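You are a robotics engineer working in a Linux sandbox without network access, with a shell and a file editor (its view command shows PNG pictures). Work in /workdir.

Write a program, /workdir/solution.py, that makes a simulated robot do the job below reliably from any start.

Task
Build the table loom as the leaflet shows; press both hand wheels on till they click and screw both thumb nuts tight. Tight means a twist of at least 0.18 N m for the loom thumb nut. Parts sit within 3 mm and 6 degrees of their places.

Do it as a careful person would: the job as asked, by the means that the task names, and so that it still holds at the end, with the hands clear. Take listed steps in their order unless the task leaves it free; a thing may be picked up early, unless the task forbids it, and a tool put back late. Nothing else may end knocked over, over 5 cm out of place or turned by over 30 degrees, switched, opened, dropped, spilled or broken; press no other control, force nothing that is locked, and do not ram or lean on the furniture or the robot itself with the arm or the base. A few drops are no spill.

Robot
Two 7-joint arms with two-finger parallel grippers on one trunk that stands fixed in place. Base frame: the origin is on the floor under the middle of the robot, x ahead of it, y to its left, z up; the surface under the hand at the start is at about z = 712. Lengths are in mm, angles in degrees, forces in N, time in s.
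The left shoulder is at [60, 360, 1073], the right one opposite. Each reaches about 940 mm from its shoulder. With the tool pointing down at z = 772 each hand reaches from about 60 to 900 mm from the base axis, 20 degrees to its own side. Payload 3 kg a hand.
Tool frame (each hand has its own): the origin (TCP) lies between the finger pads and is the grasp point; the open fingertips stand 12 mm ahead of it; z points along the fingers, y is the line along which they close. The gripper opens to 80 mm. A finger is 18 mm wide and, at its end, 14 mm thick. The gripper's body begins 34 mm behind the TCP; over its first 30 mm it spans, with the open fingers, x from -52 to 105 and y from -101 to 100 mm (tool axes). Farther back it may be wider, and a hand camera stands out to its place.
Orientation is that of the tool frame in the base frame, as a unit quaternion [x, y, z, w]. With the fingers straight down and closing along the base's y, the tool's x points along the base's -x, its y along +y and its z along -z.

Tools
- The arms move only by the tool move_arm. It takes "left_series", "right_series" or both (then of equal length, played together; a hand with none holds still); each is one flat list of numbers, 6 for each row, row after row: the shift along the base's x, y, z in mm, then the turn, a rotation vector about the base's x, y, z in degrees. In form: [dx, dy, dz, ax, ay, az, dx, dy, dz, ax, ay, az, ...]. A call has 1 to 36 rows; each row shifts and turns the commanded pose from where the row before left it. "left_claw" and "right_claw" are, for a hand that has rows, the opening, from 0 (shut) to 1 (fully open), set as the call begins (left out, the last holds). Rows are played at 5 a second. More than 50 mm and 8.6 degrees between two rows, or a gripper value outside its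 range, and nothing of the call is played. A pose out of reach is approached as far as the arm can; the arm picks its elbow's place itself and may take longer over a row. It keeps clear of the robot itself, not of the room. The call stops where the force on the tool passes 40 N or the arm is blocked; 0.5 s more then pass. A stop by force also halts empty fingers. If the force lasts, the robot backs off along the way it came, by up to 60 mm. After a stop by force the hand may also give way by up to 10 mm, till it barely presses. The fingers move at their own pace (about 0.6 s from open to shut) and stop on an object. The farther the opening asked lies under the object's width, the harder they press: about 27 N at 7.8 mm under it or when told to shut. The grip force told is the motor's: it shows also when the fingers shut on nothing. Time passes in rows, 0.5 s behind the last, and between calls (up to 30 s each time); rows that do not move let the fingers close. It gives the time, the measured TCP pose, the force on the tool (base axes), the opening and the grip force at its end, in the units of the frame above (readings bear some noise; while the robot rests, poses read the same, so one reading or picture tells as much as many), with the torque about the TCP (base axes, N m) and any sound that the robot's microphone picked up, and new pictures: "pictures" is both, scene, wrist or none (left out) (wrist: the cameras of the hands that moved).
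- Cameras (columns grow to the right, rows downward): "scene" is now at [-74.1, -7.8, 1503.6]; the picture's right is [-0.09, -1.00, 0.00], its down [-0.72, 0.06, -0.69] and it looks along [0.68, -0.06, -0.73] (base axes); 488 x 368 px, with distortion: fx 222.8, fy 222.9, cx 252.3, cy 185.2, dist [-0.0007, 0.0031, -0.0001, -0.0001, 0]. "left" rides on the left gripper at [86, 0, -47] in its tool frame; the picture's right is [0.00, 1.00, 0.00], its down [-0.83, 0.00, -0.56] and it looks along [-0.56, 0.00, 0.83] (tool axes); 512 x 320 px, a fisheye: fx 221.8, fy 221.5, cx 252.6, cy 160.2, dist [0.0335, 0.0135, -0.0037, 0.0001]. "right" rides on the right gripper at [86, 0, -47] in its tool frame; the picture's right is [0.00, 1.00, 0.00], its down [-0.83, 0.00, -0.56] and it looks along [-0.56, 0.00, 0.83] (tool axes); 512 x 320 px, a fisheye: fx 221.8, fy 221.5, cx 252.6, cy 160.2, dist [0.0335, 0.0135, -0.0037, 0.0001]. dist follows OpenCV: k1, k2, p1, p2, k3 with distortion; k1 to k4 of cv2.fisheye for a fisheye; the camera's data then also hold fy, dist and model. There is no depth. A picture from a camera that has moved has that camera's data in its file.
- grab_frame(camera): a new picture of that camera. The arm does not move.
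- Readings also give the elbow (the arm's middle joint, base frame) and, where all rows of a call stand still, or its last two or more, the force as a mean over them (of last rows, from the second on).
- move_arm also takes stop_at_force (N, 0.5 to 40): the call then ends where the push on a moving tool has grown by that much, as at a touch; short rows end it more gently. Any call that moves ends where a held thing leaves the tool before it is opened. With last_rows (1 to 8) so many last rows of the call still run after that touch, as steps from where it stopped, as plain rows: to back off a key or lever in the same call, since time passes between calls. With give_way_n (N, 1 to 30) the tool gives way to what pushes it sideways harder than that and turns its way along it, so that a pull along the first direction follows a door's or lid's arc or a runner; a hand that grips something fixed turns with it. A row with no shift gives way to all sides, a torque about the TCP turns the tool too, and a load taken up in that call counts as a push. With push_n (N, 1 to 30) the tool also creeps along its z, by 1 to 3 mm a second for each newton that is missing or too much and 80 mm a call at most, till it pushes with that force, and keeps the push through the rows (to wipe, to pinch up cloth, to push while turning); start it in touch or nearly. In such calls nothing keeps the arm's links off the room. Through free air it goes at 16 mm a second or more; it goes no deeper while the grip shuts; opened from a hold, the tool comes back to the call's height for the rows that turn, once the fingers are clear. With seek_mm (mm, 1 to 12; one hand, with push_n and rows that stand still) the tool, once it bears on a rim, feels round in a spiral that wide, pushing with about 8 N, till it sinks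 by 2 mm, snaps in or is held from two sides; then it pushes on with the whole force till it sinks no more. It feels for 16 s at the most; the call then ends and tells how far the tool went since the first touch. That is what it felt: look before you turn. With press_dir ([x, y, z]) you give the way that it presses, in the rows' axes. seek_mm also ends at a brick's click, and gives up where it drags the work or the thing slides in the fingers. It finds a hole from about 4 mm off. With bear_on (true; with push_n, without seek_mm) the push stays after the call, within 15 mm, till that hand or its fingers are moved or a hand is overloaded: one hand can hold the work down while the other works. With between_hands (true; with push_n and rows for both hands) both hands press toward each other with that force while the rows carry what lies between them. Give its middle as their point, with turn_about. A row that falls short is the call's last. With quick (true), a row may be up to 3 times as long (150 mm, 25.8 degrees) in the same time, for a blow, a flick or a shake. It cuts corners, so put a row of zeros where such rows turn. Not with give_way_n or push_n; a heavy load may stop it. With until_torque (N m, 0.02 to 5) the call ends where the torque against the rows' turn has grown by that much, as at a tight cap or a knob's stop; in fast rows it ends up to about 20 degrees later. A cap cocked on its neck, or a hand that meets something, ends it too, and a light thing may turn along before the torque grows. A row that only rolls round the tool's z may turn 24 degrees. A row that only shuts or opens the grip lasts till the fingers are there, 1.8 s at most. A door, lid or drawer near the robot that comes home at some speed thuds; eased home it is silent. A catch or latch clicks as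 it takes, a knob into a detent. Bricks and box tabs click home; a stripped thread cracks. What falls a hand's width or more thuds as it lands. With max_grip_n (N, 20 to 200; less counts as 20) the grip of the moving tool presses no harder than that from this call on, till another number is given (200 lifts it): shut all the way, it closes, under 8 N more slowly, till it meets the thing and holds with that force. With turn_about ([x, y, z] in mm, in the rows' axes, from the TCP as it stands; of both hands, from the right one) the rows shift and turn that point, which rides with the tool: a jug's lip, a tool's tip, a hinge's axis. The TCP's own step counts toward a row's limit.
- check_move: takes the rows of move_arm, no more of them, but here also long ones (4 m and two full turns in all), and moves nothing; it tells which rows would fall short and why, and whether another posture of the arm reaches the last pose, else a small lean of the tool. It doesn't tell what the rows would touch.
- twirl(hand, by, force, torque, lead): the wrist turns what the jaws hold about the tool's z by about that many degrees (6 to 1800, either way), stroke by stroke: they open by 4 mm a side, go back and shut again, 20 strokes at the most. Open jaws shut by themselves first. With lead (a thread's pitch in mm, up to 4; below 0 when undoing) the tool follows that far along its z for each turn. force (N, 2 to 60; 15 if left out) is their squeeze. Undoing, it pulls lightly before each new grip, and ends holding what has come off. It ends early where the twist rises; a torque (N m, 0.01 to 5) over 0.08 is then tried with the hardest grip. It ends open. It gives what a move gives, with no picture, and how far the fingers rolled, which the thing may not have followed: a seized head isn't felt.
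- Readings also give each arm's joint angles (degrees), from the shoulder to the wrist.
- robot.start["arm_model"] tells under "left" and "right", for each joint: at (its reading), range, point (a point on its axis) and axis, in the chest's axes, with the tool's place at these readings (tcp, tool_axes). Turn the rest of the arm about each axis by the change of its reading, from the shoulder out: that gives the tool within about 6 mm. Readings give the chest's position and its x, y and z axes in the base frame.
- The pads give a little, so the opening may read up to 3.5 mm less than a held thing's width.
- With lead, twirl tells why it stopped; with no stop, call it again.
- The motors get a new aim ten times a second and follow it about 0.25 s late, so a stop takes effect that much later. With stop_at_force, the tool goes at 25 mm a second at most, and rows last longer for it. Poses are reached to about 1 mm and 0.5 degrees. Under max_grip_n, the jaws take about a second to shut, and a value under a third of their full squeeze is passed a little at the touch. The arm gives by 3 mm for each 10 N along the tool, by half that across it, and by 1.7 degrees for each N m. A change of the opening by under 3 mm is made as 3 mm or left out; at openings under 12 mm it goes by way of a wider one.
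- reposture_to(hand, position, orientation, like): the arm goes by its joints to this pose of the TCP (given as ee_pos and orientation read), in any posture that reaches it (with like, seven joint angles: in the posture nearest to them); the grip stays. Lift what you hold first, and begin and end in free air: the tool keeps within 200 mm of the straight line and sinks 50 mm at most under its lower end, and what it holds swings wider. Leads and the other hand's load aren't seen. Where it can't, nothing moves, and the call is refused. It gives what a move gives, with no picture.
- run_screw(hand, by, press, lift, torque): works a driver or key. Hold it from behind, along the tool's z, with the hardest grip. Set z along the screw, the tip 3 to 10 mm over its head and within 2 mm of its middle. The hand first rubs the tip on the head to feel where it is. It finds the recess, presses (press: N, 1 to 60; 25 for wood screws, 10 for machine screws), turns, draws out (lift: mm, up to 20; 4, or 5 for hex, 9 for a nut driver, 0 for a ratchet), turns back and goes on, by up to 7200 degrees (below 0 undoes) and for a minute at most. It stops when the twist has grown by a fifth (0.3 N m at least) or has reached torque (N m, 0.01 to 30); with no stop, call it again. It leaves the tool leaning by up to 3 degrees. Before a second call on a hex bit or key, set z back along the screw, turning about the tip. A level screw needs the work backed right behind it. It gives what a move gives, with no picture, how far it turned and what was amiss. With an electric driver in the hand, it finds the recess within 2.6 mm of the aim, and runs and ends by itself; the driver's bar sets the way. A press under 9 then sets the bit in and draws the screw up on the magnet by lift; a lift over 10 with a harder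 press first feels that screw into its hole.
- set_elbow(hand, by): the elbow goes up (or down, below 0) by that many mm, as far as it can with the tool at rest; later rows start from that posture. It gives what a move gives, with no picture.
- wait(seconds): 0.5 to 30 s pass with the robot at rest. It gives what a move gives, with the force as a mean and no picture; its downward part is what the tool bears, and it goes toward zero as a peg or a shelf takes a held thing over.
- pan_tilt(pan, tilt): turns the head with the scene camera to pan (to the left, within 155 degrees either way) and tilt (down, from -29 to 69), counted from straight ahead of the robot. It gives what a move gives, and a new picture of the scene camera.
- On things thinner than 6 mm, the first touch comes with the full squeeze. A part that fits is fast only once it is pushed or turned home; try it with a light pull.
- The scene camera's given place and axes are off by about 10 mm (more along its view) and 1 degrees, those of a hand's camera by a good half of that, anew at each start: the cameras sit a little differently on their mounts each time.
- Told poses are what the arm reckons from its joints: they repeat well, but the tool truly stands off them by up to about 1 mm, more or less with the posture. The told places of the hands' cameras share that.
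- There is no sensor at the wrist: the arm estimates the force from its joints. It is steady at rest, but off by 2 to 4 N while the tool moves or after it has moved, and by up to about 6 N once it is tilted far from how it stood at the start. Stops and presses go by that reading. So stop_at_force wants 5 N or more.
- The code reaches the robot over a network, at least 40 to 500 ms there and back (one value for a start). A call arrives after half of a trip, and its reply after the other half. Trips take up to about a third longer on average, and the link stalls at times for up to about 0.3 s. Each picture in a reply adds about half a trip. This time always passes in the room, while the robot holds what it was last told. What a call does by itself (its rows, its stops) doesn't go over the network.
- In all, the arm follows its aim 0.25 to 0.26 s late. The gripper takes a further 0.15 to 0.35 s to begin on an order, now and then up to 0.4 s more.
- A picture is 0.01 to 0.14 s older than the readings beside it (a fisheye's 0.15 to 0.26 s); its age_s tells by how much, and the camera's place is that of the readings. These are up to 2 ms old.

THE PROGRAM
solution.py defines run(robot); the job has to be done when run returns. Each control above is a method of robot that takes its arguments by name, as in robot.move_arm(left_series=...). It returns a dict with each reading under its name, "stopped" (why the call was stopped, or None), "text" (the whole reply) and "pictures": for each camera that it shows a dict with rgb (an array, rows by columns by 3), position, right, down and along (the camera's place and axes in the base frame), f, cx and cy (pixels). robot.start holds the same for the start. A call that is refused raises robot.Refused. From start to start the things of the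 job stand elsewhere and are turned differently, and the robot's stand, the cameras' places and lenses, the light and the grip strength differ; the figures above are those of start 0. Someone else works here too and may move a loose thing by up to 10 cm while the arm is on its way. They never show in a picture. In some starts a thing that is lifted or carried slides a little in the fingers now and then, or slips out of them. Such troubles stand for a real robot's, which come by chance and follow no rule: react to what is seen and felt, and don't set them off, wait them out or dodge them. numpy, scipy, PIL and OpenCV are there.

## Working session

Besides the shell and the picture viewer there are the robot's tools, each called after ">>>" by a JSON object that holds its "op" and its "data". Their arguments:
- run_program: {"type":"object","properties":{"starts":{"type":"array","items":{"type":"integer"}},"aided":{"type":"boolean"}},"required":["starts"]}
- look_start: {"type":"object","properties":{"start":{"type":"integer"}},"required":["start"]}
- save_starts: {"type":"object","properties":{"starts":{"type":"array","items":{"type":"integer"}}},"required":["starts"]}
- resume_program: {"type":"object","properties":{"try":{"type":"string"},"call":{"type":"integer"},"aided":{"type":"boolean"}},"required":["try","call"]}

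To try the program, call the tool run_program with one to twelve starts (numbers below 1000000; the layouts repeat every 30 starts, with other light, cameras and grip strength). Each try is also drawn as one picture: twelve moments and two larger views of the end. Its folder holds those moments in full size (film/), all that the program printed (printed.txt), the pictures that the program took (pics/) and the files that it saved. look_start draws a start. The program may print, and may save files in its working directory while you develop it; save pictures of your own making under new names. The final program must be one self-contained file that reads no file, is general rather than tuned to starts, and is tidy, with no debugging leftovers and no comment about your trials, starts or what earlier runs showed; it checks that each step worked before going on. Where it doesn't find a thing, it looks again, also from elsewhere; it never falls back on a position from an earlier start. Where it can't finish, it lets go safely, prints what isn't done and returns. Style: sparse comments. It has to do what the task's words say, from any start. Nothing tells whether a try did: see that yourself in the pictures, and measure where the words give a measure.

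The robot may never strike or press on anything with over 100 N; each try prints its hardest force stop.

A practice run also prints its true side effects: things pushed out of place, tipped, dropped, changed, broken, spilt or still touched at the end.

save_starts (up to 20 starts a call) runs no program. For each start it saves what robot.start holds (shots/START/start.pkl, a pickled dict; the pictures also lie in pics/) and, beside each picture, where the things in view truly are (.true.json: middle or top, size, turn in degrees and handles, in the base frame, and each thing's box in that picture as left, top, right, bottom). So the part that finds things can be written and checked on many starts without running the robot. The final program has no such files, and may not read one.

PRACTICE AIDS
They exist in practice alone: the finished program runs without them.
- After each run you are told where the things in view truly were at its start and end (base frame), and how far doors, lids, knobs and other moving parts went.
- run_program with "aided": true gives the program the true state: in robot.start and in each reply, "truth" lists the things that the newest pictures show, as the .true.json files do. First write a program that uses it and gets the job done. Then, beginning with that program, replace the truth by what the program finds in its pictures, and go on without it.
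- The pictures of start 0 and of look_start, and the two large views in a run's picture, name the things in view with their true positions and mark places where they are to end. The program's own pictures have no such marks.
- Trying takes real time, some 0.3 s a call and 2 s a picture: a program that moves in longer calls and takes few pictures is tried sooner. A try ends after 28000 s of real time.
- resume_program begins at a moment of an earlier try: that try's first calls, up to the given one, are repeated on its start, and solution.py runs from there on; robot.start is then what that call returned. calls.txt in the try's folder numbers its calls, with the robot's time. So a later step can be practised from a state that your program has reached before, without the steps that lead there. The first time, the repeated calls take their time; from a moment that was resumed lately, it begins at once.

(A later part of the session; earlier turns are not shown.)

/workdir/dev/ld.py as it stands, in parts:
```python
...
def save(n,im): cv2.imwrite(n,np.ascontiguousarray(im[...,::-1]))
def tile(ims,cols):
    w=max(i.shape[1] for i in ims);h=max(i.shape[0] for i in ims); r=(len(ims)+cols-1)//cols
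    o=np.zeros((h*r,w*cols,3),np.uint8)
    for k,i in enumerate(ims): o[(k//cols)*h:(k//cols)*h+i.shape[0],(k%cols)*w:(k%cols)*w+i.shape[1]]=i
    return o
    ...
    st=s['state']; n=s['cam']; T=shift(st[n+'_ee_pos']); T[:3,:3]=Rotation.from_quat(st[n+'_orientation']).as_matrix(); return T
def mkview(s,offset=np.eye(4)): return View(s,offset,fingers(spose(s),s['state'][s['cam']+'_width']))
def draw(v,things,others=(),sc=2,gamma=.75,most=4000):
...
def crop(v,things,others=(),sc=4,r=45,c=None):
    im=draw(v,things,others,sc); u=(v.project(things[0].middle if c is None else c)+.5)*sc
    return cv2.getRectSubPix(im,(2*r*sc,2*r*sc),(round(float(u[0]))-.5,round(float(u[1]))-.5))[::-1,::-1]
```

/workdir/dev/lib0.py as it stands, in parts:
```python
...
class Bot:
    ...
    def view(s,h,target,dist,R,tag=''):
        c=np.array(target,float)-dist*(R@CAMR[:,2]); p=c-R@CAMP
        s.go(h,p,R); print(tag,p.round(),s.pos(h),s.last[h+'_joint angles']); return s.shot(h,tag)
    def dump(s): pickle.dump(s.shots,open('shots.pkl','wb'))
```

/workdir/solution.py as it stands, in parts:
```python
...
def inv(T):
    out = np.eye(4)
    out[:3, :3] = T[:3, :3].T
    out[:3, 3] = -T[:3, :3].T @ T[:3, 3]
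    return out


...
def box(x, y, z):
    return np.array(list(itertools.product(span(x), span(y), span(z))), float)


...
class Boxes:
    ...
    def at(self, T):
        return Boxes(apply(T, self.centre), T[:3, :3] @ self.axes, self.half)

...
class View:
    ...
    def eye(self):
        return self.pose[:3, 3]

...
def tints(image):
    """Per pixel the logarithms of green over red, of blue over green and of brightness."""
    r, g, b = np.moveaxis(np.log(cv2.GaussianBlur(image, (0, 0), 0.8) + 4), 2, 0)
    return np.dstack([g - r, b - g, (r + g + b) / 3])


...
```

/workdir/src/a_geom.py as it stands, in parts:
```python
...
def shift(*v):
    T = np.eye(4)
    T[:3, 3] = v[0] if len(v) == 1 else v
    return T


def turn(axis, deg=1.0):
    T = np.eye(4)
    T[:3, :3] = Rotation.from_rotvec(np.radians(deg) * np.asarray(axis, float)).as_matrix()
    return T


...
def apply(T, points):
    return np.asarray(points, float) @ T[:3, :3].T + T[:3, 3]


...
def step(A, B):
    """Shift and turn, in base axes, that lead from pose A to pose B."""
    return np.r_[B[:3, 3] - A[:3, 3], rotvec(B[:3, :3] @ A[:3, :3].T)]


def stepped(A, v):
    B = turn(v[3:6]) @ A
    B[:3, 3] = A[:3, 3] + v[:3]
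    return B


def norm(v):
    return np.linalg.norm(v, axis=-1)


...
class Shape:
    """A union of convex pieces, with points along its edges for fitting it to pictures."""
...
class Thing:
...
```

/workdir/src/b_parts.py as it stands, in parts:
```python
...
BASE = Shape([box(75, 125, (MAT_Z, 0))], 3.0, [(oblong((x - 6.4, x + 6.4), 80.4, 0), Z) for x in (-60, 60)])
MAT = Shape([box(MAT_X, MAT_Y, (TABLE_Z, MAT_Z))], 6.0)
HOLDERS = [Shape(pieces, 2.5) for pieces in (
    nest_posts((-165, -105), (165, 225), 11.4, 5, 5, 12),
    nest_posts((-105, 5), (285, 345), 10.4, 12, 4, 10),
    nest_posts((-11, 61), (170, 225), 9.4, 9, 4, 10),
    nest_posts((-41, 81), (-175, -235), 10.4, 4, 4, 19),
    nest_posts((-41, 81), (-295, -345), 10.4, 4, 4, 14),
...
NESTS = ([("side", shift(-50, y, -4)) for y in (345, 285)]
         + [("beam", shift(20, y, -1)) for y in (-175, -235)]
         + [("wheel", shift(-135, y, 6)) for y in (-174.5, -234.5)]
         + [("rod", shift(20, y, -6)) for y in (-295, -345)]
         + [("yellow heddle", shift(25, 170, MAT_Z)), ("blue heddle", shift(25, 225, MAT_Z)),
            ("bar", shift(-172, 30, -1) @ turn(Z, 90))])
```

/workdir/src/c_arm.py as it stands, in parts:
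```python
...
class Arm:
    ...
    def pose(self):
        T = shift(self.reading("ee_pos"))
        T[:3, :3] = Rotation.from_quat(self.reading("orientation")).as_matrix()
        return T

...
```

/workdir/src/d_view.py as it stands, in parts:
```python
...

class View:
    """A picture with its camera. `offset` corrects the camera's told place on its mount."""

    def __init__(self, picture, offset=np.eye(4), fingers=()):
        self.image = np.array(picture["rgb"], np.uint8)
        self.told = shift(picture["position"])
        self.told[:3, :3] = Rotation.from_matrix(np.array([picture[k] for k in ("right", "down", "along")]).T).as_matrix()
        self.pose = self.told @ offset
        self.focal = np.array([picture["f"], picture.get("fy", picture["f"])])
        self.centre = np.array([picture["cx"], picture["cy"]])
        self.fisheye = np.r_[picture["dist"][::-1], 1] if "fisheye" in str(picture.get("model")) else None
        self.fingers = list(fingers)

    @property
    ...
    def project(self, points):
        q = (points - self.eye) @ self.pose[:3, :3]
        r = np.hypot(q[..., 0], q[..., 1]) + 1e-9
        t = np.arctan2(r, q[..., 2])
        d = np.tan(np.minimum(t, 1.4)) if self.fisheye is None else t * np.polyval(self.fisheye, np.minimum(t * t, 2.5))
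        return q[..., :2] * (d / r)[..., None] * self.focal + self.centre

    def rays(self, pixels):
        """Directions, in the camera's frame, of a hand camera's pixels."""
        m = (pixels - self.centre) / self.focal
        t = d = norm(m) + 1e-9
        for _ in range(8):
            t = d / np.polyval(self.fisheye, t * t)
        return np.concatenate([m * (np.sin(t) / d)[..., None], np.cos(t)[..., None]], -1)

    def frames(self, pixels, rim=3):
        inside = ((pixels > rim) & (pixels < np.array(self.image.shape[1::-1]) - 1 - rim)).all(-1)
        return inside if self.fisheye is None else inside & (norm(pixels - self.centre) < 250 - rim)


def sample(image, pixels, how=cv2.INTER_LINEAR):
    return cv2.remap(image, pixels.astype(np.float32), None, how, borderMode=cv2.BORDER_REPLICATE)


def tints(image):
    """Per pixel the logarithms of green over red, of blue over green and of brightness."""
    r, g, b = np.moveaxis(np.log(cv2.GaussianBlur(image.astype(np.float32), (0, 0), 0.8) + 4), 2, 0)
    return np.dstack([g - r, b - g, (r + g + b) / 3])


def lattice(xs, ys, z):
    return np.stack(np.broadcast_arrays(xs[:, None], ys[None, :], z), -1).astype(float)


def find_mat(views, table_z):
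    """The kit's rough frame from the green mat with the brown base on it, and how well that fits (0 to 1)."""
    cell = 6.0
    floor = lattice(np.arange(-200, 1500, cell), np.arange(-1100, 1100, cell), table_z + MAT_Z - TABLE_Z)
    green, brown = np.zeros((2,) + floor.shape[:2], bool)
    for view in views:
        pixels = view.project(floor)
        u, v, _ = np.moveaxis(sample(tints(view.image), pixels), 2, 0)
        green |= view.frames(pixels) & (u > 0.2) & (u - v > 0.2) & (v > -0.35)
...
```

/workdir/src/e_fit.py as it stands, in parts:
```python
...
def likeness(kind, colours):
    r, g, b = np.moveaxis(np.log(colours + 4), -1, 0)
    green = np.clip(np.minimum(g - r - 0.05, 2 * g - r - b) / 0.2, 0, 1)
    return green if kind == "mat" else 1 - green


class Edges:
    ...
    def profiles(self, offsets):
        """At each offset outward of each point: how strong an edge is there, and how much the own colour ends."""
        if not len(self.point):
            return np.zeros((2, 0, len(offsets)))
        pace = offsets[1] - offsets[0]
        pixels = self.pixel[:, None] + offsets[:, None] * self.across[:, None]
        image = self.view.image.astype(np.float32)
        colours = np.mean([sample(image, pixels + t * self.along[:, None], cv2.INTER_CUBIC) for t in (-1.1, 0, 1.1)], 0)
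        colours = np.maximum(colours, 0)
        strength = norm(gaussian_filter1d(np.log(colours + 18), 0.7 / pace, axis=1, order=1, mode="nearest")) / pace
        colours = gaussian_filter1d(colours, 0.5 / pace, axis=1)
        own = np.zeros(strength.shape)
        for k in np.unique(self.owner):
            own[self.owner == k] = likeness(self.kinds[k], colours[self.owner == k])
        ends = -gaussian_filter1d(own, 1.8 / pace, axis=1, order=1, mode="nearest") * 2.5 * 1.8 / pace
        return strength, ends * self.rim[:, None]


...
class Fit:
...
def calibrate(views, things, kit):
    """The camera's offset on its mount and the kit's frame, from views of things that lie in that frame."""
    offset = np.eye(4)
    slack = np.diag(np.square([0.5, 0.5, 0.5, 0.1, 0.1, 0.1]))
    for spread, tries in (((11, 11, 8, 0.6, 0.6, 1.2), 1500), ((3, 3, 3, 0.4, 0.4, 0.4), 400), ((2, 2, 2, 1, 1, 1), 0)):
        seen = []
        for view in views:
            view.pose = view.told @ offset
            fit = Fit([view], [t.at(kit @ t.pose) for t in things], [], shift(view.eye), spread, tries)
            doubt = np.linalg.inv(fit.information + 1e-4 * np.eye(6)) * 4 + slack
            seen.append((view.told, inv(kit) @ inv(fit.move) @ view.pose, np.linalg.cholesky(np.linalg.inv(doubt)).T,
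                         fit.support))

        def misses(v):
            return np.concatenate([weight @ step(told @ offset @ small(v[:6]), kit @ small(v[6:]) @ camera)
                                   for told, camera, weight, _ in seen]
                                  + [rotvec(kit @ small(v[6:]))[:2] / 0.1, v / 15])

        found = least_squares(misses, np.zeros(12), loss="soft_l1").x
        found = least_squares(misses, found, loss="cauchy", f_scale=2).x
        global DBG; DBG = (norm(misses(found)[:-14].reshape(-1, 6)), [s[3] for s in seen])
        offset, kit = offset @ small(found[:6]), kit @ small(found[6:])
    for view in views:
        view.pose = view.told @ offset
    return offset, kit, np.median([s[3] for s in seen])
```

View /workdir/tmp/a.png

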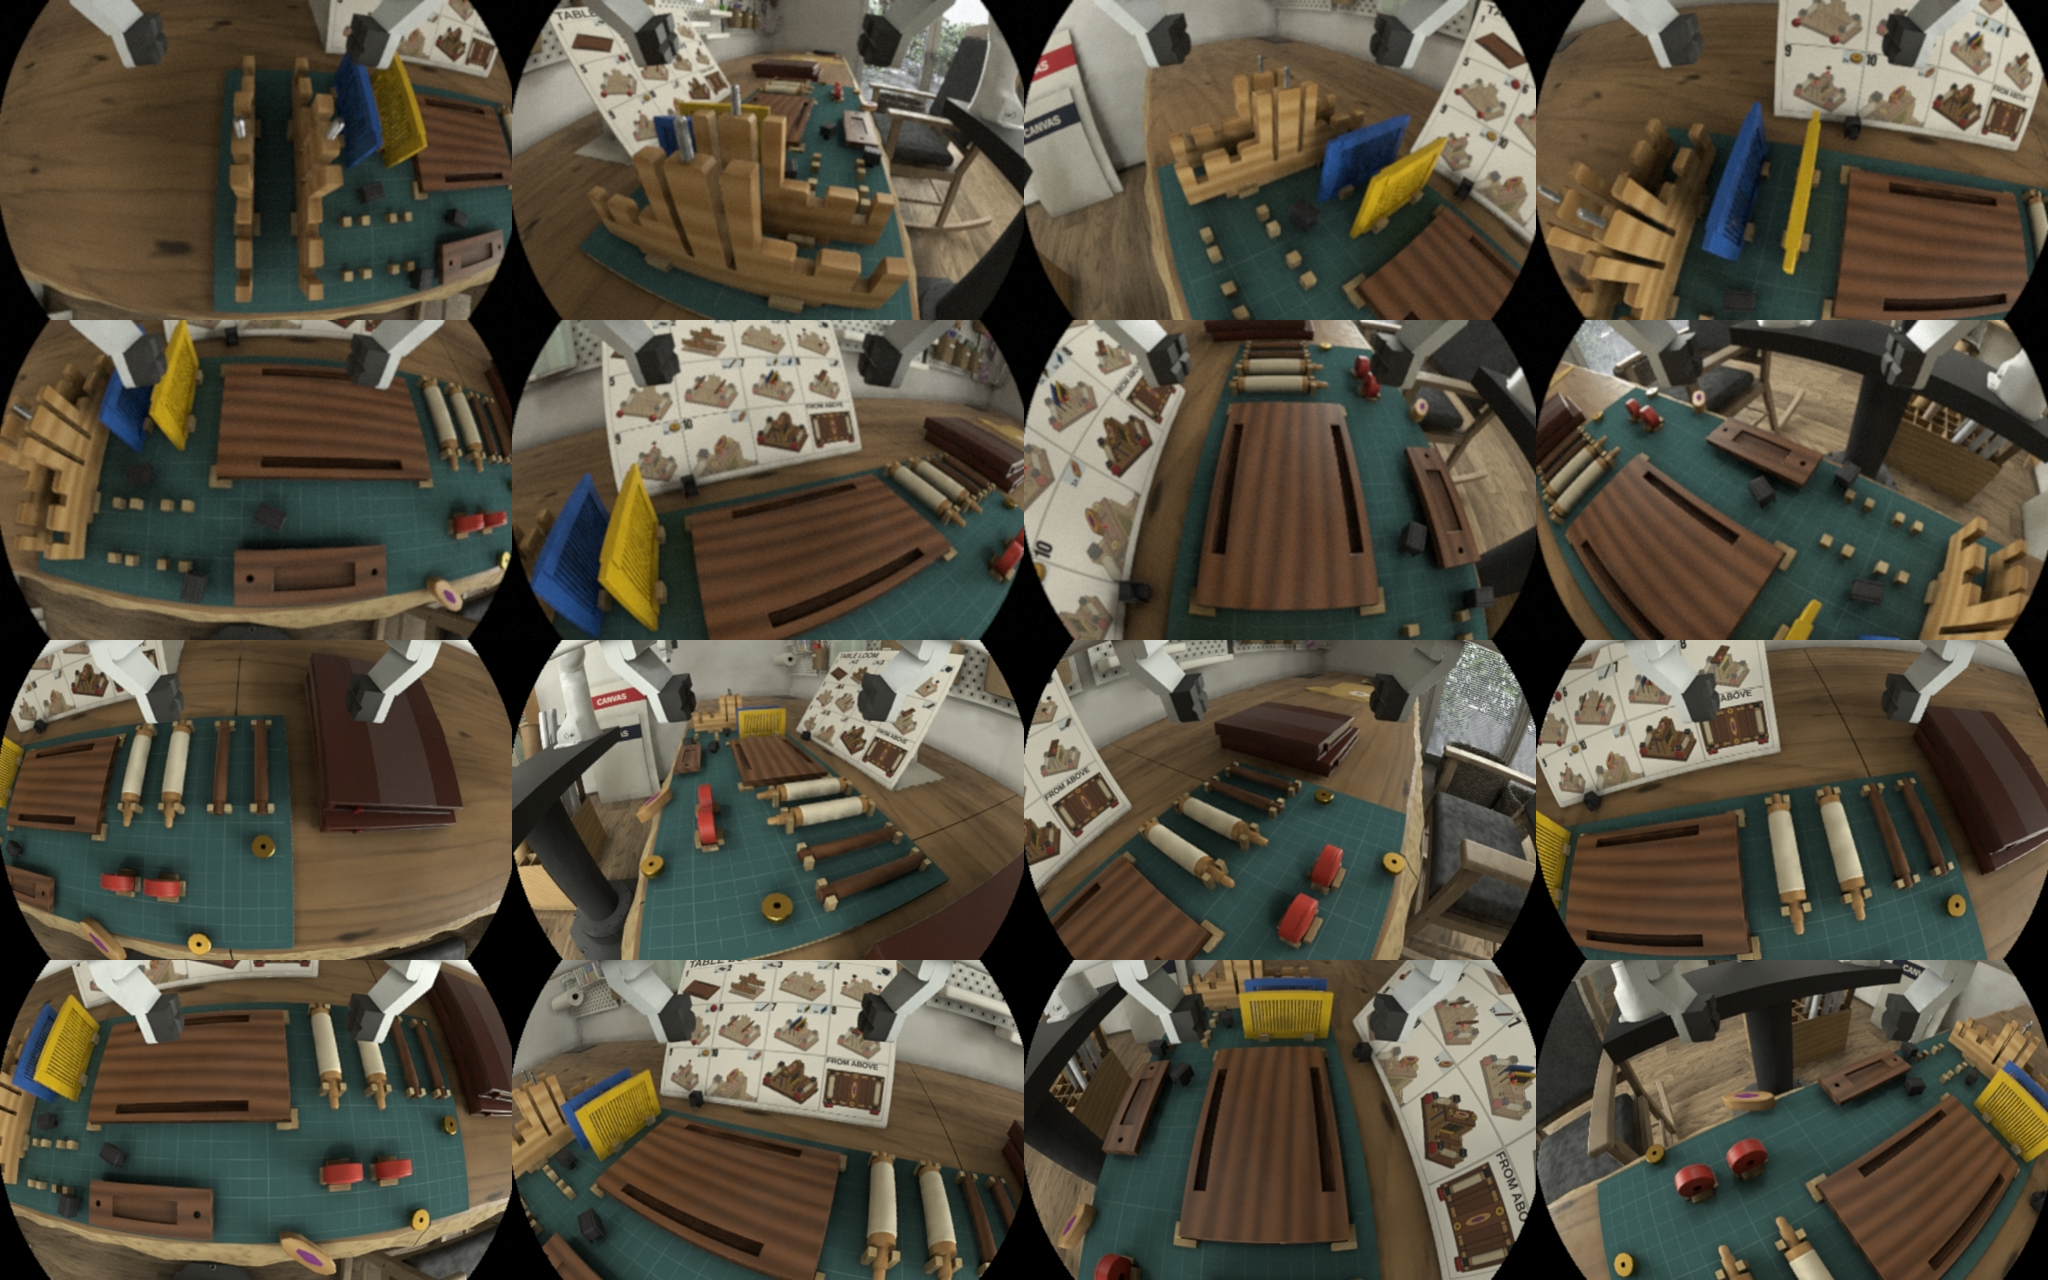

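```bash
cd /workdir; cat > dev/t6.py <<'E'
exec(open('/workdir/dev/ld.py').read())
I=np.eye(4)
TH=[Thing('mat',I,MAT),Thing('base',I,BASE)]+[Thing('holder',I,h) for h in HOLDERS]+[Thing(k,T) for k,T in NESTS]
cal=pickle.load(open('dev/cal14.pkl','rb'))
def depth(t,eye,rays):
    b=inv(t.pose); e=apply(b,eye); r=rays@b[:3,:3].T; s=t.shape
    out=np.full(len(r),1e9); near=np.nonzero(norm(np.cross(r,s.middle-e))<s.radius)[0]
    for pl in s.planes:
        rate=r[near]@pl[:,:3].T; rate[np.abs(rate)<1e-9]=1e-9; tt=(-pl[:,:3]@e-pl[:,3])/rate
        en=np.where(rate<0,tt,0).max(1); ex=np.where(rate>0,tt,1e9).min(1)
        out[near]=np.minimum(out[near],np.where(en<ex,en,1e9))
    return out
TABLE=Shape([box((-215,140),(-400,500),(-30,-20))],50)
data=[]
for d in sorted(glob.glob('runs/014_*')):
    S=pickle.load(open(d+'/shots.pkl','rb'))
    tr={(t['name'],tuple(t['centre'])):t for s in S[1:] for t in s['truth']}
    for h in('left','right'):
        off,kit=cal[d,h]; W=[t.at(kit@t.pose) for t in TH]+[Thing('table',kit,TABLE)]
        for (n,c),t in tr.items():
            if 'key' in n: W.append(Thing('key',shift(c)@turn(Z,t['yaw'])) if t['tilt']<5 else Thing('junk',shift(c),Shape([box(18,18,18)],20)))
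            if 'nut' in n: W.append(Thing('nut',shift(c)))
            if 'shuttle' in n: W.append(Thing('shuttle',shift(c)@turn(Z,t['yaw'])))
        for k,s in enumerate([s for s in S if s['cam']==h]):
            v=mkview(s,off); px=np.stack(np.meshgrid(np.arange(0,512,2.),np.arange(0,320,2.)),-1); rays=v.rays(px).reshape(-1,3)@v.pose[:3,:3].T
            A=W+v.fingers; D=np.array([depth(t,v.eye,rays) for t in A]); idx=np.where(D.min(0)<1e8,D.argmin(0),-1).reshape(px.shape[:2]); idx[~v.frames(px)]=-1
            T=tints(v.image)[::2,::2]; row={}
            for kind in {t.kind for t in A}:
                m=np.isin(idx,[i for i,t in enumerate(A) if t.kind==kind]).astype(np.uint8); m=cv2.erode(m,np.ones((3,3)))>0
                if m.sum()>4: row[kind]=T[m].astype(np.float16)
            data.append((d,h,k,row))
pickle.dump(data,open('tmp/col.pkl','wb'))
E
time python3 dev/t6.py; cat > dev/t7.py <<'E'
import pickle,numpy as np
np.set_printoptions(precision=2,suppress=True,linewidth=200,floatmode='fixed',sign=' ')
data=pickle.load(open('/workdir/tmp/col.pkl','rb'))
ks=['mat','base','key','nut','side','beam','table']
print(ks)
for i in range(0,len(data),8):
    rows=data[i:i+8]
    print(rows[0][0][14:].ljust(2),rows[0][1][0],*[np.median(np.vstack([r[3][k] for r in rows if k in r[3]]+[np.zeros((1,3))]).astype(float),0) for k in ks])
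for i in (0,8,16,24):
  print(np.array([[np.median(r[3][k].astype(float),0)[c] for r in data[i:i+8]] for k,c in(('mat',0),('mat',1),('mat',2),('finger',2))]))
E
python3 dev/t7.py
```

```text
['mat', 'base', 'key', 'nut', 'side', 'beam', 'table']
0  l [ 0.35 -0.07  4.01] [-0.35 -0.35  4.15] [-0.01 -0.05  3.77] [-0.14 -0.68  3.93] [-0.26 -0.49  4.35] [-0.08 -0.23  4.72] [-0.24 -0.41  4.12]
0  r [ 0.37 -0.06  4.20] [-0.35 -0.37  4.14] [ 0.00 -0.05  3.73] [-0.24 -0.92  4.25] [-0.22 -0.45  4.70] [-0.07 -0.22  4.89] [-0.23 -0.40  4.27]
1  l [ 0.34 -0.07  3.87] [-0.37 -0.36  4.02] [-0.03 -0.06  3.63] [ 0.00  0.00  0.00] [-0.28 -0.50  4.31] [-0.09 -0.22  4.60] [-0.26 -0.41  4.05]
1  r [ 0.33 -0.07  4.18] [-0.39 -0.39  4.11] [-0.05 -0.06  3.83] [-0.29 -0.89  4.48] [-0.27 -0.46  4.78] [-0.11 -0.24  4.82] [-0.28 -0.42  4.25]
13 l [ 0.35 -0.03  3.79] [-0.37 -0.31  3.92] [-0.03  0.01  3.65] [-0.19 -0.67  3.92] [-0.26 -0.42  4.25] [-0.09 -0.18  4.51] [-0.25 -0.34  3.98]
13 r [ 0.41  0.02  4.01] [-0.31 -0.28  4.04] [ 0.05  0.06  3.66] [-0.21 -0.80  4.11] [-0.17 -0.32  4.82] [-0.04 -0.14  4.80] [-0.20 -0.32  4.12]
15 l [ 0.31 -0.05  3.81] [-0.41 -0.35  3.91] [-0.06 -0.03  3.62] [ 0.00  0.00  0.00] [-0.30 -0.47  4.18] [-0.13 -0.21  4.52] [-0.29 -0.39  3.92]
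15 r [ 0.33 -0.04  4.07] [-0.39 -0.36  4.02] [-0.04 -0.02  3.69] [-0.26 -0.84  4.29] [-0.25 -0.41  4.71] [-0.11 -0.21  4.75] [-0.27 -0.39  4.11]
18 l [ 0.32 -0.08  3.82] [-0.40 -0.39  3.96] [-0.06 -0.07  3.67] [-0.31 -0.94  3.88] [-0.30 -0.53  4.27] [-0.11 -0.23  4.60] [-0.28 -0.43  4.02]
18 r [ 0.40 -0.01  4.10] [-0.31 -0.31  4.11] [ 0.02 -0.01  3.82] [-0.23 -0.79  4.17] [-0.20 -0.42  4.80] [-0.05 -0.18  4.82] [-0.21 -0.36  4.20]
2  l [ 0.47  0.06  3.73] [-0.27 -0.22  3.82] [ 0.07  0.08  3.37] [-0.10 -0.50  4.74] [-0.17 -0.35  4.28] [ 0.02 -0.08  4.60] [-0.15 -0.26  3.99]
2  r [ 0.44  0.04  3.83] [-0.32 -0.28  3.74] [ 0.01  0.05  3.22] [-0.22 -0.77  4.16] [-0.19 -0.34  4.47] [-0.03 -0.11  4.63] [-0.20 -0.31  3.85]
20 l [ 0.29 -0.08  4.09] [-0.40 -0.36  4.22] [-0.07 -0.06  3.96] [-0.18 -0.63  5.02] [-0.31 -0.50  4.41] [-0.13 -0.23  4.81] [-0.30 -0.41  4.23]
20 r [ 0.31 -0.04  4.40] [-0.39 -0.34  4.36] [-0.05 -0.03  3.98] [-0.29 -0.84  4.54] [-0.26 -0.42  4.89] [-0.11 -0.20  5.07] [-0.28 -0.38  4.53]
25 l [ 0.39  0.05  4.02] [-0.33 -0.24  4.06] [ 0.02  0.07  3.63] [ 0.00  0.00  0.00] [-0.23 -0.36  4.35] [-0.04 -0.09  4.74] [-0.21 -0.28  4.12]
25 r [ 0.42  0.08  4.31] [-0.29 -0.22  4.25] [ 0.05  0.10  3.92] [-0.16 -0.64  4.83] [-0.17 -0.30  4.80] [-0.01 -0.08  4.88] [-0.18 -0.26  4.35]
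3  l [ 0.36 -0.04  3.95] [-0.35 -0.35  4.02] [-0.01 -0.04  3.69] [-0.12 -0.82  3.52] [-0.28 -0.49  4.28] [-0.06 -0.18  4.69] [-0.24 -0.39  4.07]
3  r [ 0.40 -0.02  4.06] [-0.33 -0.34  4.00] [ 0.01 -0.02  3.63] [-0.24 -0.92  4.02] [-0.24 -0.44  4.55] [-0.06 -0.19  4.70] [-0.22 -0.37  4.13]
4  l [ 0.36 -0.04  4.50] [-0.35 -0.35  4.43] [-0.00 -0.04  4.04] [ 0.00  0.00  0.00] [-0.27 -0.48  4.48] [-0.05 -0.17  5.20] [-0.23 -0.38  4.53]
4  r [ 0.39 -0.02  4.31] [-0.32 -0.33  4.32] [ 0.03 -0.04  3.48] [-0.27 -0.97  3.91] [-0.24 -0.45  4.38] [-0.05 -0.20  4.87] [-0.21 -0.37  4.37]
5  l [ 0.34 -0.07  3.91] [-0.38 -0.36  4.02] [-0.06 -0.08  3.36] [-0.17 -0.74  3.95] [-0.28 -0.49  4.21] [-0.10 -0.23  4.53] [-0.27 -0.41  3.97]
5  r [ 0.38 -0.05  4.07] [-0.35 -0.37  4.03] [-0.03 -0.07  3.63] [-0.25 -0.91  4.12] [-0.22 -0.43  4.79] [-0.07 -0.22  4.73] [-0.23 -0.40  4.13]
9  l [ 0.40 -0.02  4.01] [-0.31 -0.31  4.12] [ 0.03 -0.01  3.88] [-0.06 -0.59  3.97] [-0.23 -0.45  4.39] [-0.03 -0.17  4.67] [-0.20 -0.36  4.11]
9  r [ 0.43 -0.01  4.19] [-0.30 -0.33  4.13] [ 0.04 -0.01  3.89] [-0.20 -0.86  4.17] [-0.19 -0.42  4.81] [-0.02 -0.17  4.89] [-0.18 -0.35  4.26]
[[ 0.35  0.35  0.35  0.32  0.36  0.36  0.36  0.35]
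 [-0.08 -0.07 -0.08 -0.10 -0.06 -0.05 -0.07 -0.07]
 [ 3.93  3.90  3.96  3.79  4.04  4.16  3.97  4.15]
 [ 4.19  4.61  4.31  4.29  4.21  4.51  4.45  4.51]]
[[ 0.37  0.37  0.37  0.36  0.37  0.35  0.38  0.37]
 [-0.05 -0.05 -0.05 -0.07 -0.06 -0.08 -0.06 -0.05]
 [ 4.23  4.32  4.18  4.00  4.27  3.98  3.99  4.26]
 [ 4.70  4.92  4.57  4.73  5.00  4.81  4.55  4.73]]
[[ 0.34  0.34  0.32  0.33  0.35  0.35  0.36  0.35]
 [-0.07 -0.07 -0.10 -0.09 -0.06 -0.05 -0.06 -0.06]
 [ 3.83  3.79  3.78  3.74  3.91  3.93  3.75  3.99]
 [ 4.74  4.59  4.70  4.63  4.73  4.59  4.41  4.54]]
[[ 0.33  0.33  0.33  0.33  0.33  0.31  0.33  0.33]
 [-0.07 -0.07 -0.07 -0.07 -0.07 -0.08 -0.07 -0.07]
 [ 4.24  4.27  4.16  4.01  4.21  3.98  4.11  4.18]
 [ 4.79  4.96  4.64  4.73  4.97  4.92  4.79  4.77]]
real	0m25.901s
user	0m50.507s
sys	0m0.276s
```

```bash
cd /workdir; cat > dev/t7.py <<'E'
import pickle,numpy as np
np.set_printoptions(precision=2,suppress=True,linewidth=200,floatmode='fixed',sign=' ')
data=pickle.load(open('/workdir/tmp/col.pkl','rb'))
A={}
for i in range(0,len(data),8):
    rows=data[i:i+8]; m=np.median(np.vstack([r[3]['mat'] for r in rows]).astype(float),0)-[0.37,-0.02,4.0]
    for r in rows:
        for k,v in r[3].items(): A.setdefault(k,[]).append(v.astype(float)-m)
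for k,v in A.items():
    v=np.vstack(v); print(k.ljust(14),len(v),*np.percentile(v,[3,16,50,84,97],axis=0).T)
E
python3 dev/t7.py
cat > dev/t8.py <<'E'
exec(open('/workdir/dev/ld.py').read())
cal=pickle.load(open('dev/cal14.pkl','rb'))
ims=[]
for n in (0,2,4,15,20,25):
    d=f'runs/014_start{n}'
    S=pickle.load(open(d+'/shots.pkl','rb'))
    tr={(t['name'],tuple(t['centre'])):t for s in S[1:] for t in s['truth']}
    V=[mkview(s,cal[d,s['cam']][0]) for s in S[1:]]
    for (nm,c),t in sorted(tr.items()):
        if any(k in nm for k in('key','shuttle')):
            c=np.array(c); vs=sorted([v for v,s in zip(V,S[1:]) if v.frames(v.project(c),15) and any(tuple(x['centre'])==tuple(c) for x in s['truth'])],key=lambda v:norm(v.eye-c))
            for v in (vs*2)[:2]: ims.append(crop(v,[],sc=3,r=30,c=c))
save('tmp/a.png',tile(ims,10))
E
python3 dev/t8.py
```

```text
side           251516 [-0.34 -0.29 -0.25 -0.21 -0.17] [-0.61 -0.51 -0.44 -0.38 -0.31] [ 3.30  3.92  4.38  4.76  4.99]
key            20076 [-0.09 -0.04 -0.00  0.03  0.10] [-0.16 -0.06 -0.01  0.02  0.05] [ 2.70  3.18  3.68  3.99  4.25]
blue heddle    57783 [ 0.21  0.38  0.50  0.61  0.70] [ 0.31  0.43  0.51  0.57  0.63] [ 2.96  3.36  3.85  4.26  4.47]
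yellow heddle  82911 [-0.27 -0.24 -0.21 -0.19 -0.17] [-1.80 -1.60 -1.41 -1.15 -0.90] [ 3.65  3.93  4.27  4.52  4.72]
mat            1182567 [ 0.27  0.33  0.37  0.39  0.42] [-0.15 -0.05 -0.02 -0.00  0.01] [ 3.21  3.61  4.00  4.18  4.31]
bar            81625 [-0.38 -0.33 -0.29 -0.23 -0.13] [-0.34 -0.28 -0.23 -0.16 -0.07] [ 3.37  3.92  4.18  4.38  4.71]
table          206900 [-0.27 -0.25 -0.23 -0.21 -0.18] [-0.43 -0.39 -0.36 -0.32 -0.28] [ 3.58  3.89  4.11  4.34  4.57]
finger         417909 [-0.14 -0.04 -0.01  0.02  0.04] [-0.19 -0.09 -0.04 -0.01  0.02] [ 3.35  3.84  4.65  5.18  5.40]
base           750176 [-0.44 -0.38 -0.35 -0.31 -0.26] [-0.45 -0.37 -0.32 -0.27 -0.19] [ 2.93  3.78  4.02  4.20  4.36]
holder         26073 [-0.24 -0.19 -0.15 -0.11 -0.08] [-0.50 -0.38 -0.32 -0.28 -0.24] [ 3.24  3.79  4.30  4.62  4.82]
wheel          20132 [-1.16 -1.06 -0.96 -0.77 -0.53] [-0.37 -0.23 -0.16 -0.10 -0.05] [ 2.98  3.61  4.07  4.36  4.68]
shuttle        13642 [-0.64 -0.29 -0.17  0.35  0.38] [-0.48 -0.38 -0.15 -0.01  0.57] [ 3.40  3.73  4.20  4.64  4.91]
beam           68190 [-0.29 -0.25 -0.07 -0.05 -0.03] [-0.48 -0.41 -0.18 -0.15 -0.13] [ 4.05  4.33  4.69  4.92  5.04]
junk           6651 [-0.26 -0.23 -0.06  0.13  0.37] [-0.40 -0.35 -0.09 -0.01  0.02] [ 2.75  3.24  3.65  4.00  4.47]
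rod            22998 [-0.42 -0.39 -0.36 -0.33 -0.30] [-0.43 -0.39 -0.35 -0.31 -0.27] [ 3.11  3.40  3.62  3.80  3.97]
nut            3573 [-0.34 -0.28 -0.25 -0.18  0.03] [-1.23 -0.97 -0.84 -0.73 -0.55] [ 2.91  3.57  4.08  4.48  4.83]
```

View /workdir/tmp/a.png

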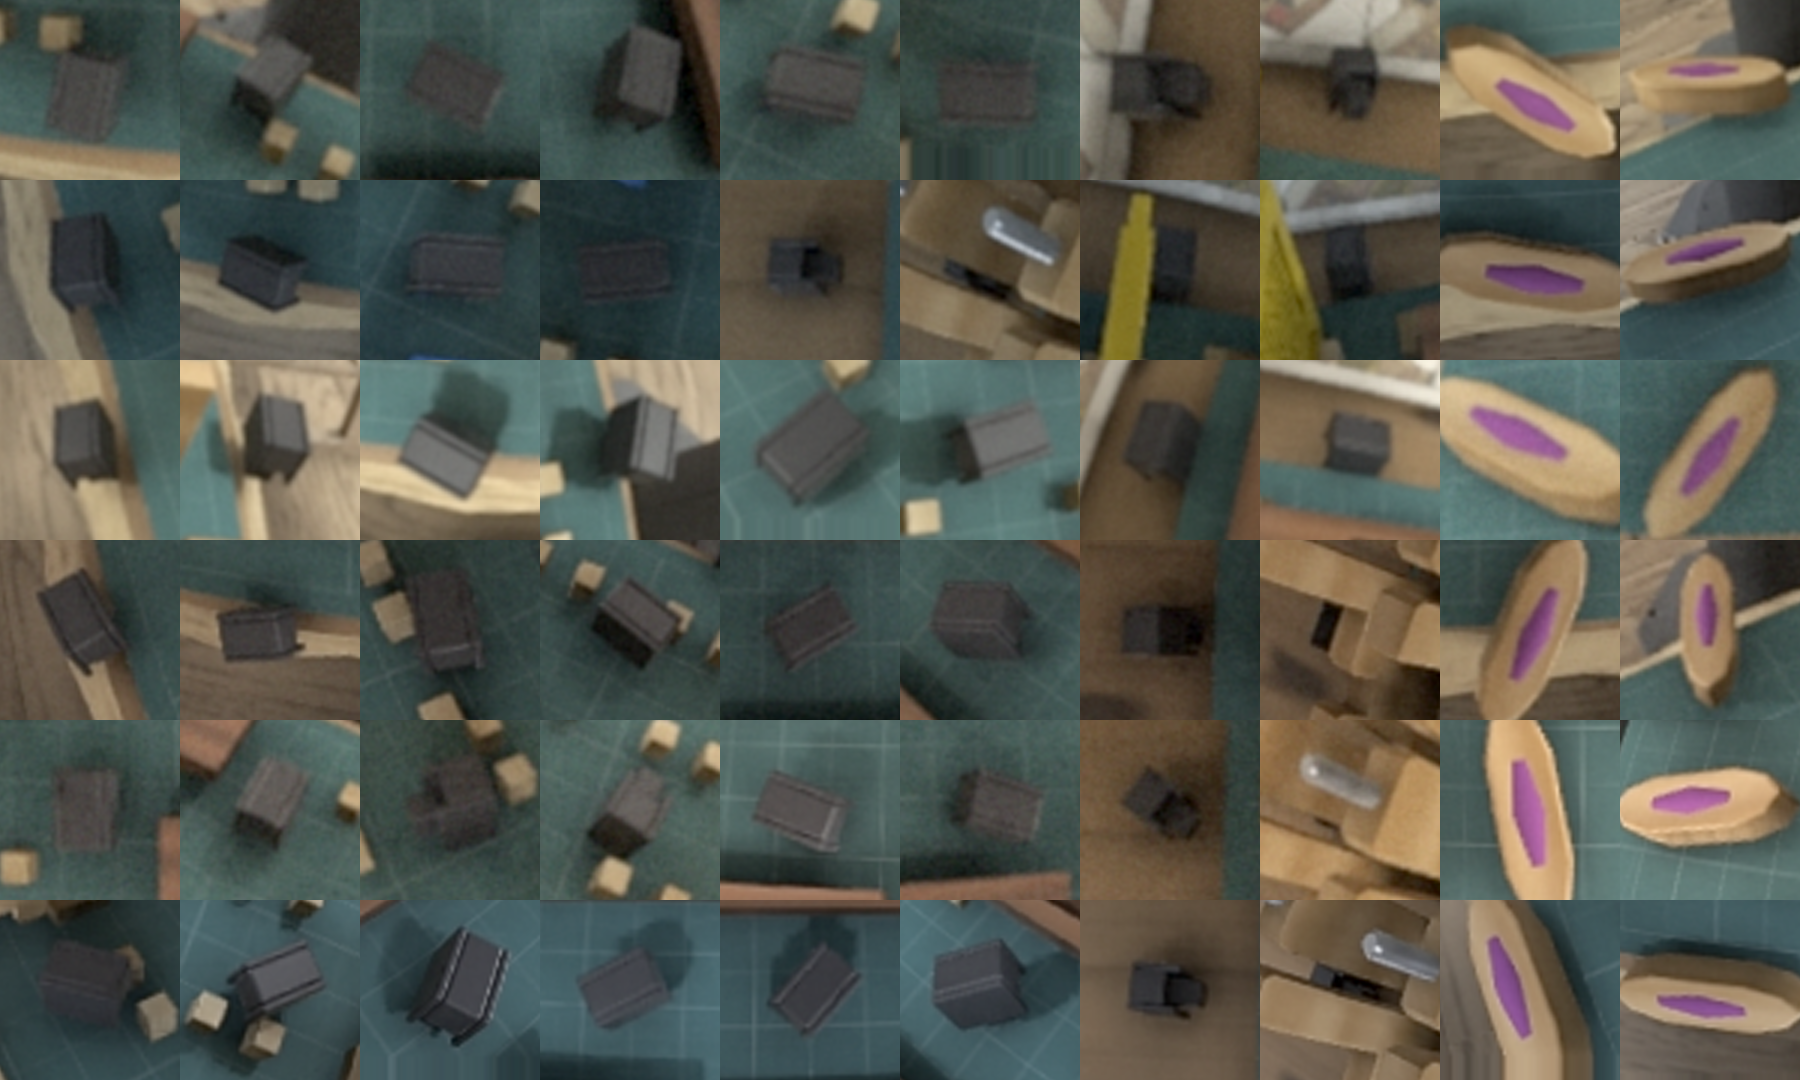

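```bash
cd /workdir; python3 - <<'E'
import re
s=open('src/d_view.py').read()
s=s.replace('''class View:
    """A picture with its camera. `offset` corrects the camera's told place on its mount."""

    def __init__(self, picture, offset=np.eye(4), fingers=()):
        self.image = np.array(picture["rgb"], np.uint8)
''','''# Each colour: its tints, how far they stray, and its least and most brightness, with the mat as the standard.
MAT_TINTS = np.array([0.37, -0.02, 4.0])
PALETTE = {
    "green": (0.36, -0.05, 0.10, 0.10, 0, 9),
    "wood": (-0.26, -0.37, 0.11, 0.12, 0, 9),
    "dark": (0.0, -0.01, 0.09, 0.08, 0, 4.5),
    "white": (-0.02, -0.04, 0.09, 0.08, 4.5, 9),
    "cream": (-0.06, -0.17, 0.06, 0.06, 4.3, 9),
    "blue": (0.5, 0.5, 0.18, 0.14, 0, 9),
    "yellow": (-0.21, -1.45, 0.10, 0.25, 0, 9),
    "brass": (-0.23, -0.88, 0.11, 0.18, 0, 9),
    "red": (-0.95, -0.16, 0.2, 0.12, 0, 9),
    "purple": (-0.55, 0.5, 0.22, 0.2, 0, 9),
    "maroon": (-0.4, -0.06, 0.15, 0.08, 0, 4.3),
}
COLOURS = {"mat": ("green",), "key": ("dark",), "nut": ("brass", "yellow"), "wheel": ("red",),
           "blue heddle": ("blue",), "yellow heddle": ("brass", "yellow"), "beam": ("cream", "wood"),
           "shuttle": ("wood", "purple", "cream"), "bar": ("wood", "maroon")}


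class View:
    """A picture with its camera. `offset` corrects the camera's told place on its mount, `cast` its colours."""

    def __init__(self, picture, offset=np.eye(4), cast=np.zeros(3), fingers=()):
        self.image, self.cast, self.masks = np.array(picture["rgb"], np.float32), cast, {}
''')
s=s.replace('''(norm(pixels - self.centre) < 250 - rim)
''','''(norm(pixels - self.centre) < 250 - rim)

    def mask(self, *colours):
        """For each pixel, how likely it is of one of these colours."""
        if colours not in self.masks:
            u, v, w = np.moveaxis(tints(self.image) - self.cast.astype(np.float32), 2, 0)
            odds = {name: (1 + ((u - u0) / du) ** 2 / 6 + ((v - v0) / dv) ** 2 / 6
                           + 8 * (w - np.clip(w, low, high)) ** 2) ** -5 / (du * dv) ** 0.5
                    for name, (u0, v0, du, dv, low, high) in PALETTE.items()}
            self.masks[colours] = sum(odds[name] for name in colours) / sum(odds.values())
        return self.masks[colours]

    def sees(self, points, things):
        """The points' pixels, and which of the points are roughly in plain sight."""
        depth = np.full(self.image.shape[:2], 1e4, np.float32)
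        pieces = [apply(t.pose, p) for t in things + self.fingers for p in t.shape.pieces]
        for distance, piece in sorted(((norm(p.mean(0) - self.eye), p) for p in pieces), key=lambda a: -a[0]):
            if len(piece) < 16:
                piece = ((piece + piece[:, None]) / 2).reshape(-1, 3)
            if ((piece - self.eye) @ self.pose[:3, 2]).min() > 0:
                cv2.fillConvexPoly(depth, cv2.convexHull(self.project(piece).round().astype(np.int32)), distance)
        pixels = self.project(points)
        front = sample(cv2.erode(depth, np.ones((5, 5))), pixels, cv2.INTER_NEAREST)
        return pixels, self.frames(pixels) & (norm(points - self.eye) < front - 10)
''')
s=s.replace("image.astype(np.float32), (0, 0)","image, (0, 0)")
s=s.replace('''def lattice(''','''def colour_cast(views):
    t = np.vstack([tints(view.image)[::3, ::3].reshape(-1, 3) for view in views])
    green = (t[:, 0] > 0.18) & (t[:, 0] - t[:, 1] > 0.25) & (t[:, 1] > -0.3) & (t[:, 2] > 2.5)
    return np.median(t[green], 0) - MAT_TINTS


def lattice(''')
open('src/d_view.py','w').write(s)
s=open('src/e_fit.py').read()
s=re.sub(r'def likeness.*?\n\n\n','',s,flags=re.S,count=1)
s=s.replace('''        image = self.view.image.astype(np.float32)
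        colours = np.mean([sample(image, pixels + t * self.along[:, None], cv2.INTER_CUBIC) for t in (-1.1, 0, 1.1)], 0)
        colours = np.maximum(colours, 0)
        strength = norm(gaussian_filter1d(np.log(colours + 18), 0.7 / pace, axis=1, order=1, mode="nearest")) / pace
        colours = gaussian_filter1d(colours, 0.5 / pace, axis=1)
        own = np.zeros(strength.shape)
        for k in np.unique(self.owner):
            own[self.owner == k] = likeness(self.kinds[k], colours[self.owner == k])
''','''        colours = sum(sample(self.view.image, pixels + t * self.along[:, None], cv2.INTER_CUBIC) for t in (-1.1, 0, 1.1))
        shades = np.log(np.maximum(colours / 3, 0) + 18)
        strength = norm(gaussian_filter1d(shades, 0.7 / pace, axis=1, order=1, mode="nearest")) / pace
        own = np.zeros(strength.shape)
        for k in np.unique(self.owner):
            mask = self.view.mask(*COLOURS.get(self.kinds[k], ("wood",)))
            own[self.owner == k] = sample(mask, pixels[self.owner == k])
''')
s=s.replace("        global DBG; DBG = (norm(misses(found)[:-14].reshape(-1, 6)), [s[3] for s in seen])\n","")
open('src/e_fit.py','w').write(s)
s=open('dev/ld.py').read()
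s=s.replace("def mkview(s,offset=np.eye(4)): return View(s,offset,fingers","def mkview(s,offset=np.eye(4),cast=np.zeros(3)): return View(s,offset,cast,fingers")
s+='''I=np.eye(4)
def kitthings(K): return [t.at(K@t.pose) for t in [Thing('mat',I,MAT),Thing('base',I,BASE)]+[Thing('holder',I,h) for h in HOLDERS]+[Thing(k,T) for k,T in NESTS]]
def survey14(n):
    d=f'runs/014_start{n}'; cal=pickle.load(open('dev/cal14.pkl','rb')); S=pickle.load(open(d+'/shots.pkl','rb')); V=[]
    for h in('left','right'):
        v=[mkview(s,cal[d,h][0]) for s in S if s['cam']==h]; c=colour_cast(v)
        for x in v: x.cast=c
        V+=v
    tr=list({(t['name'],tuple(t['centre'])):t for s in S[1:] for t in s['truth']}.values())
    return V,stepped(cal[d,'left'][1],step(cal[d,'left'][1],cal[d,'right'][1])/2),tr
N14=(0,1,2,3,4,5,9,13,15,18,20,25)
'''
open('dev/ld.py','w').write(s)
E
cat > dev/t9.py <<'E'
exec(open('/workdir/dev/ld.py').read())
ims=[]
for n in (0,2,4,15,20,25):
    V,K,tr=survey14(n); W=kitthings(K)[2:]; t=time.time()
    def votes(z,*cols,xs=np.arange(-250,300,2.5),ys=np.arange(-560,500,2.5)):
        P=apply(K,lattice(xs,ys,z)); a=0;b=0.5
        for v in V:
            px,ok=v.sees(P,W); w=ok*(250/norm(P-v.eye))**2
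            a=a+w*sample(v.mask(*cols),px); b=b+w
        return a/b
    A=np.dstack([votes(-4,'brass','yellow'),votes(-3,'dark'),votes(1,'purple')])
    B=np.dstack([votes(-16,'maroon'),votes(-16,'white','cream','dark'),votes(-16,'wood','green')])
    print(time.time()-t)
    ims+=[(np.clip(x,0,1)*255).astype(np.uint8)[::-1,::-1] for x in(A,B)]
save('tmp/a.png',tile(ims,4))
E
python3 dev/t9.py
```

```text
3.077047109603882
2.922416925430298
3.01249098777771
2.950873851776123
2.917771100997925
2.9368271827697754
```

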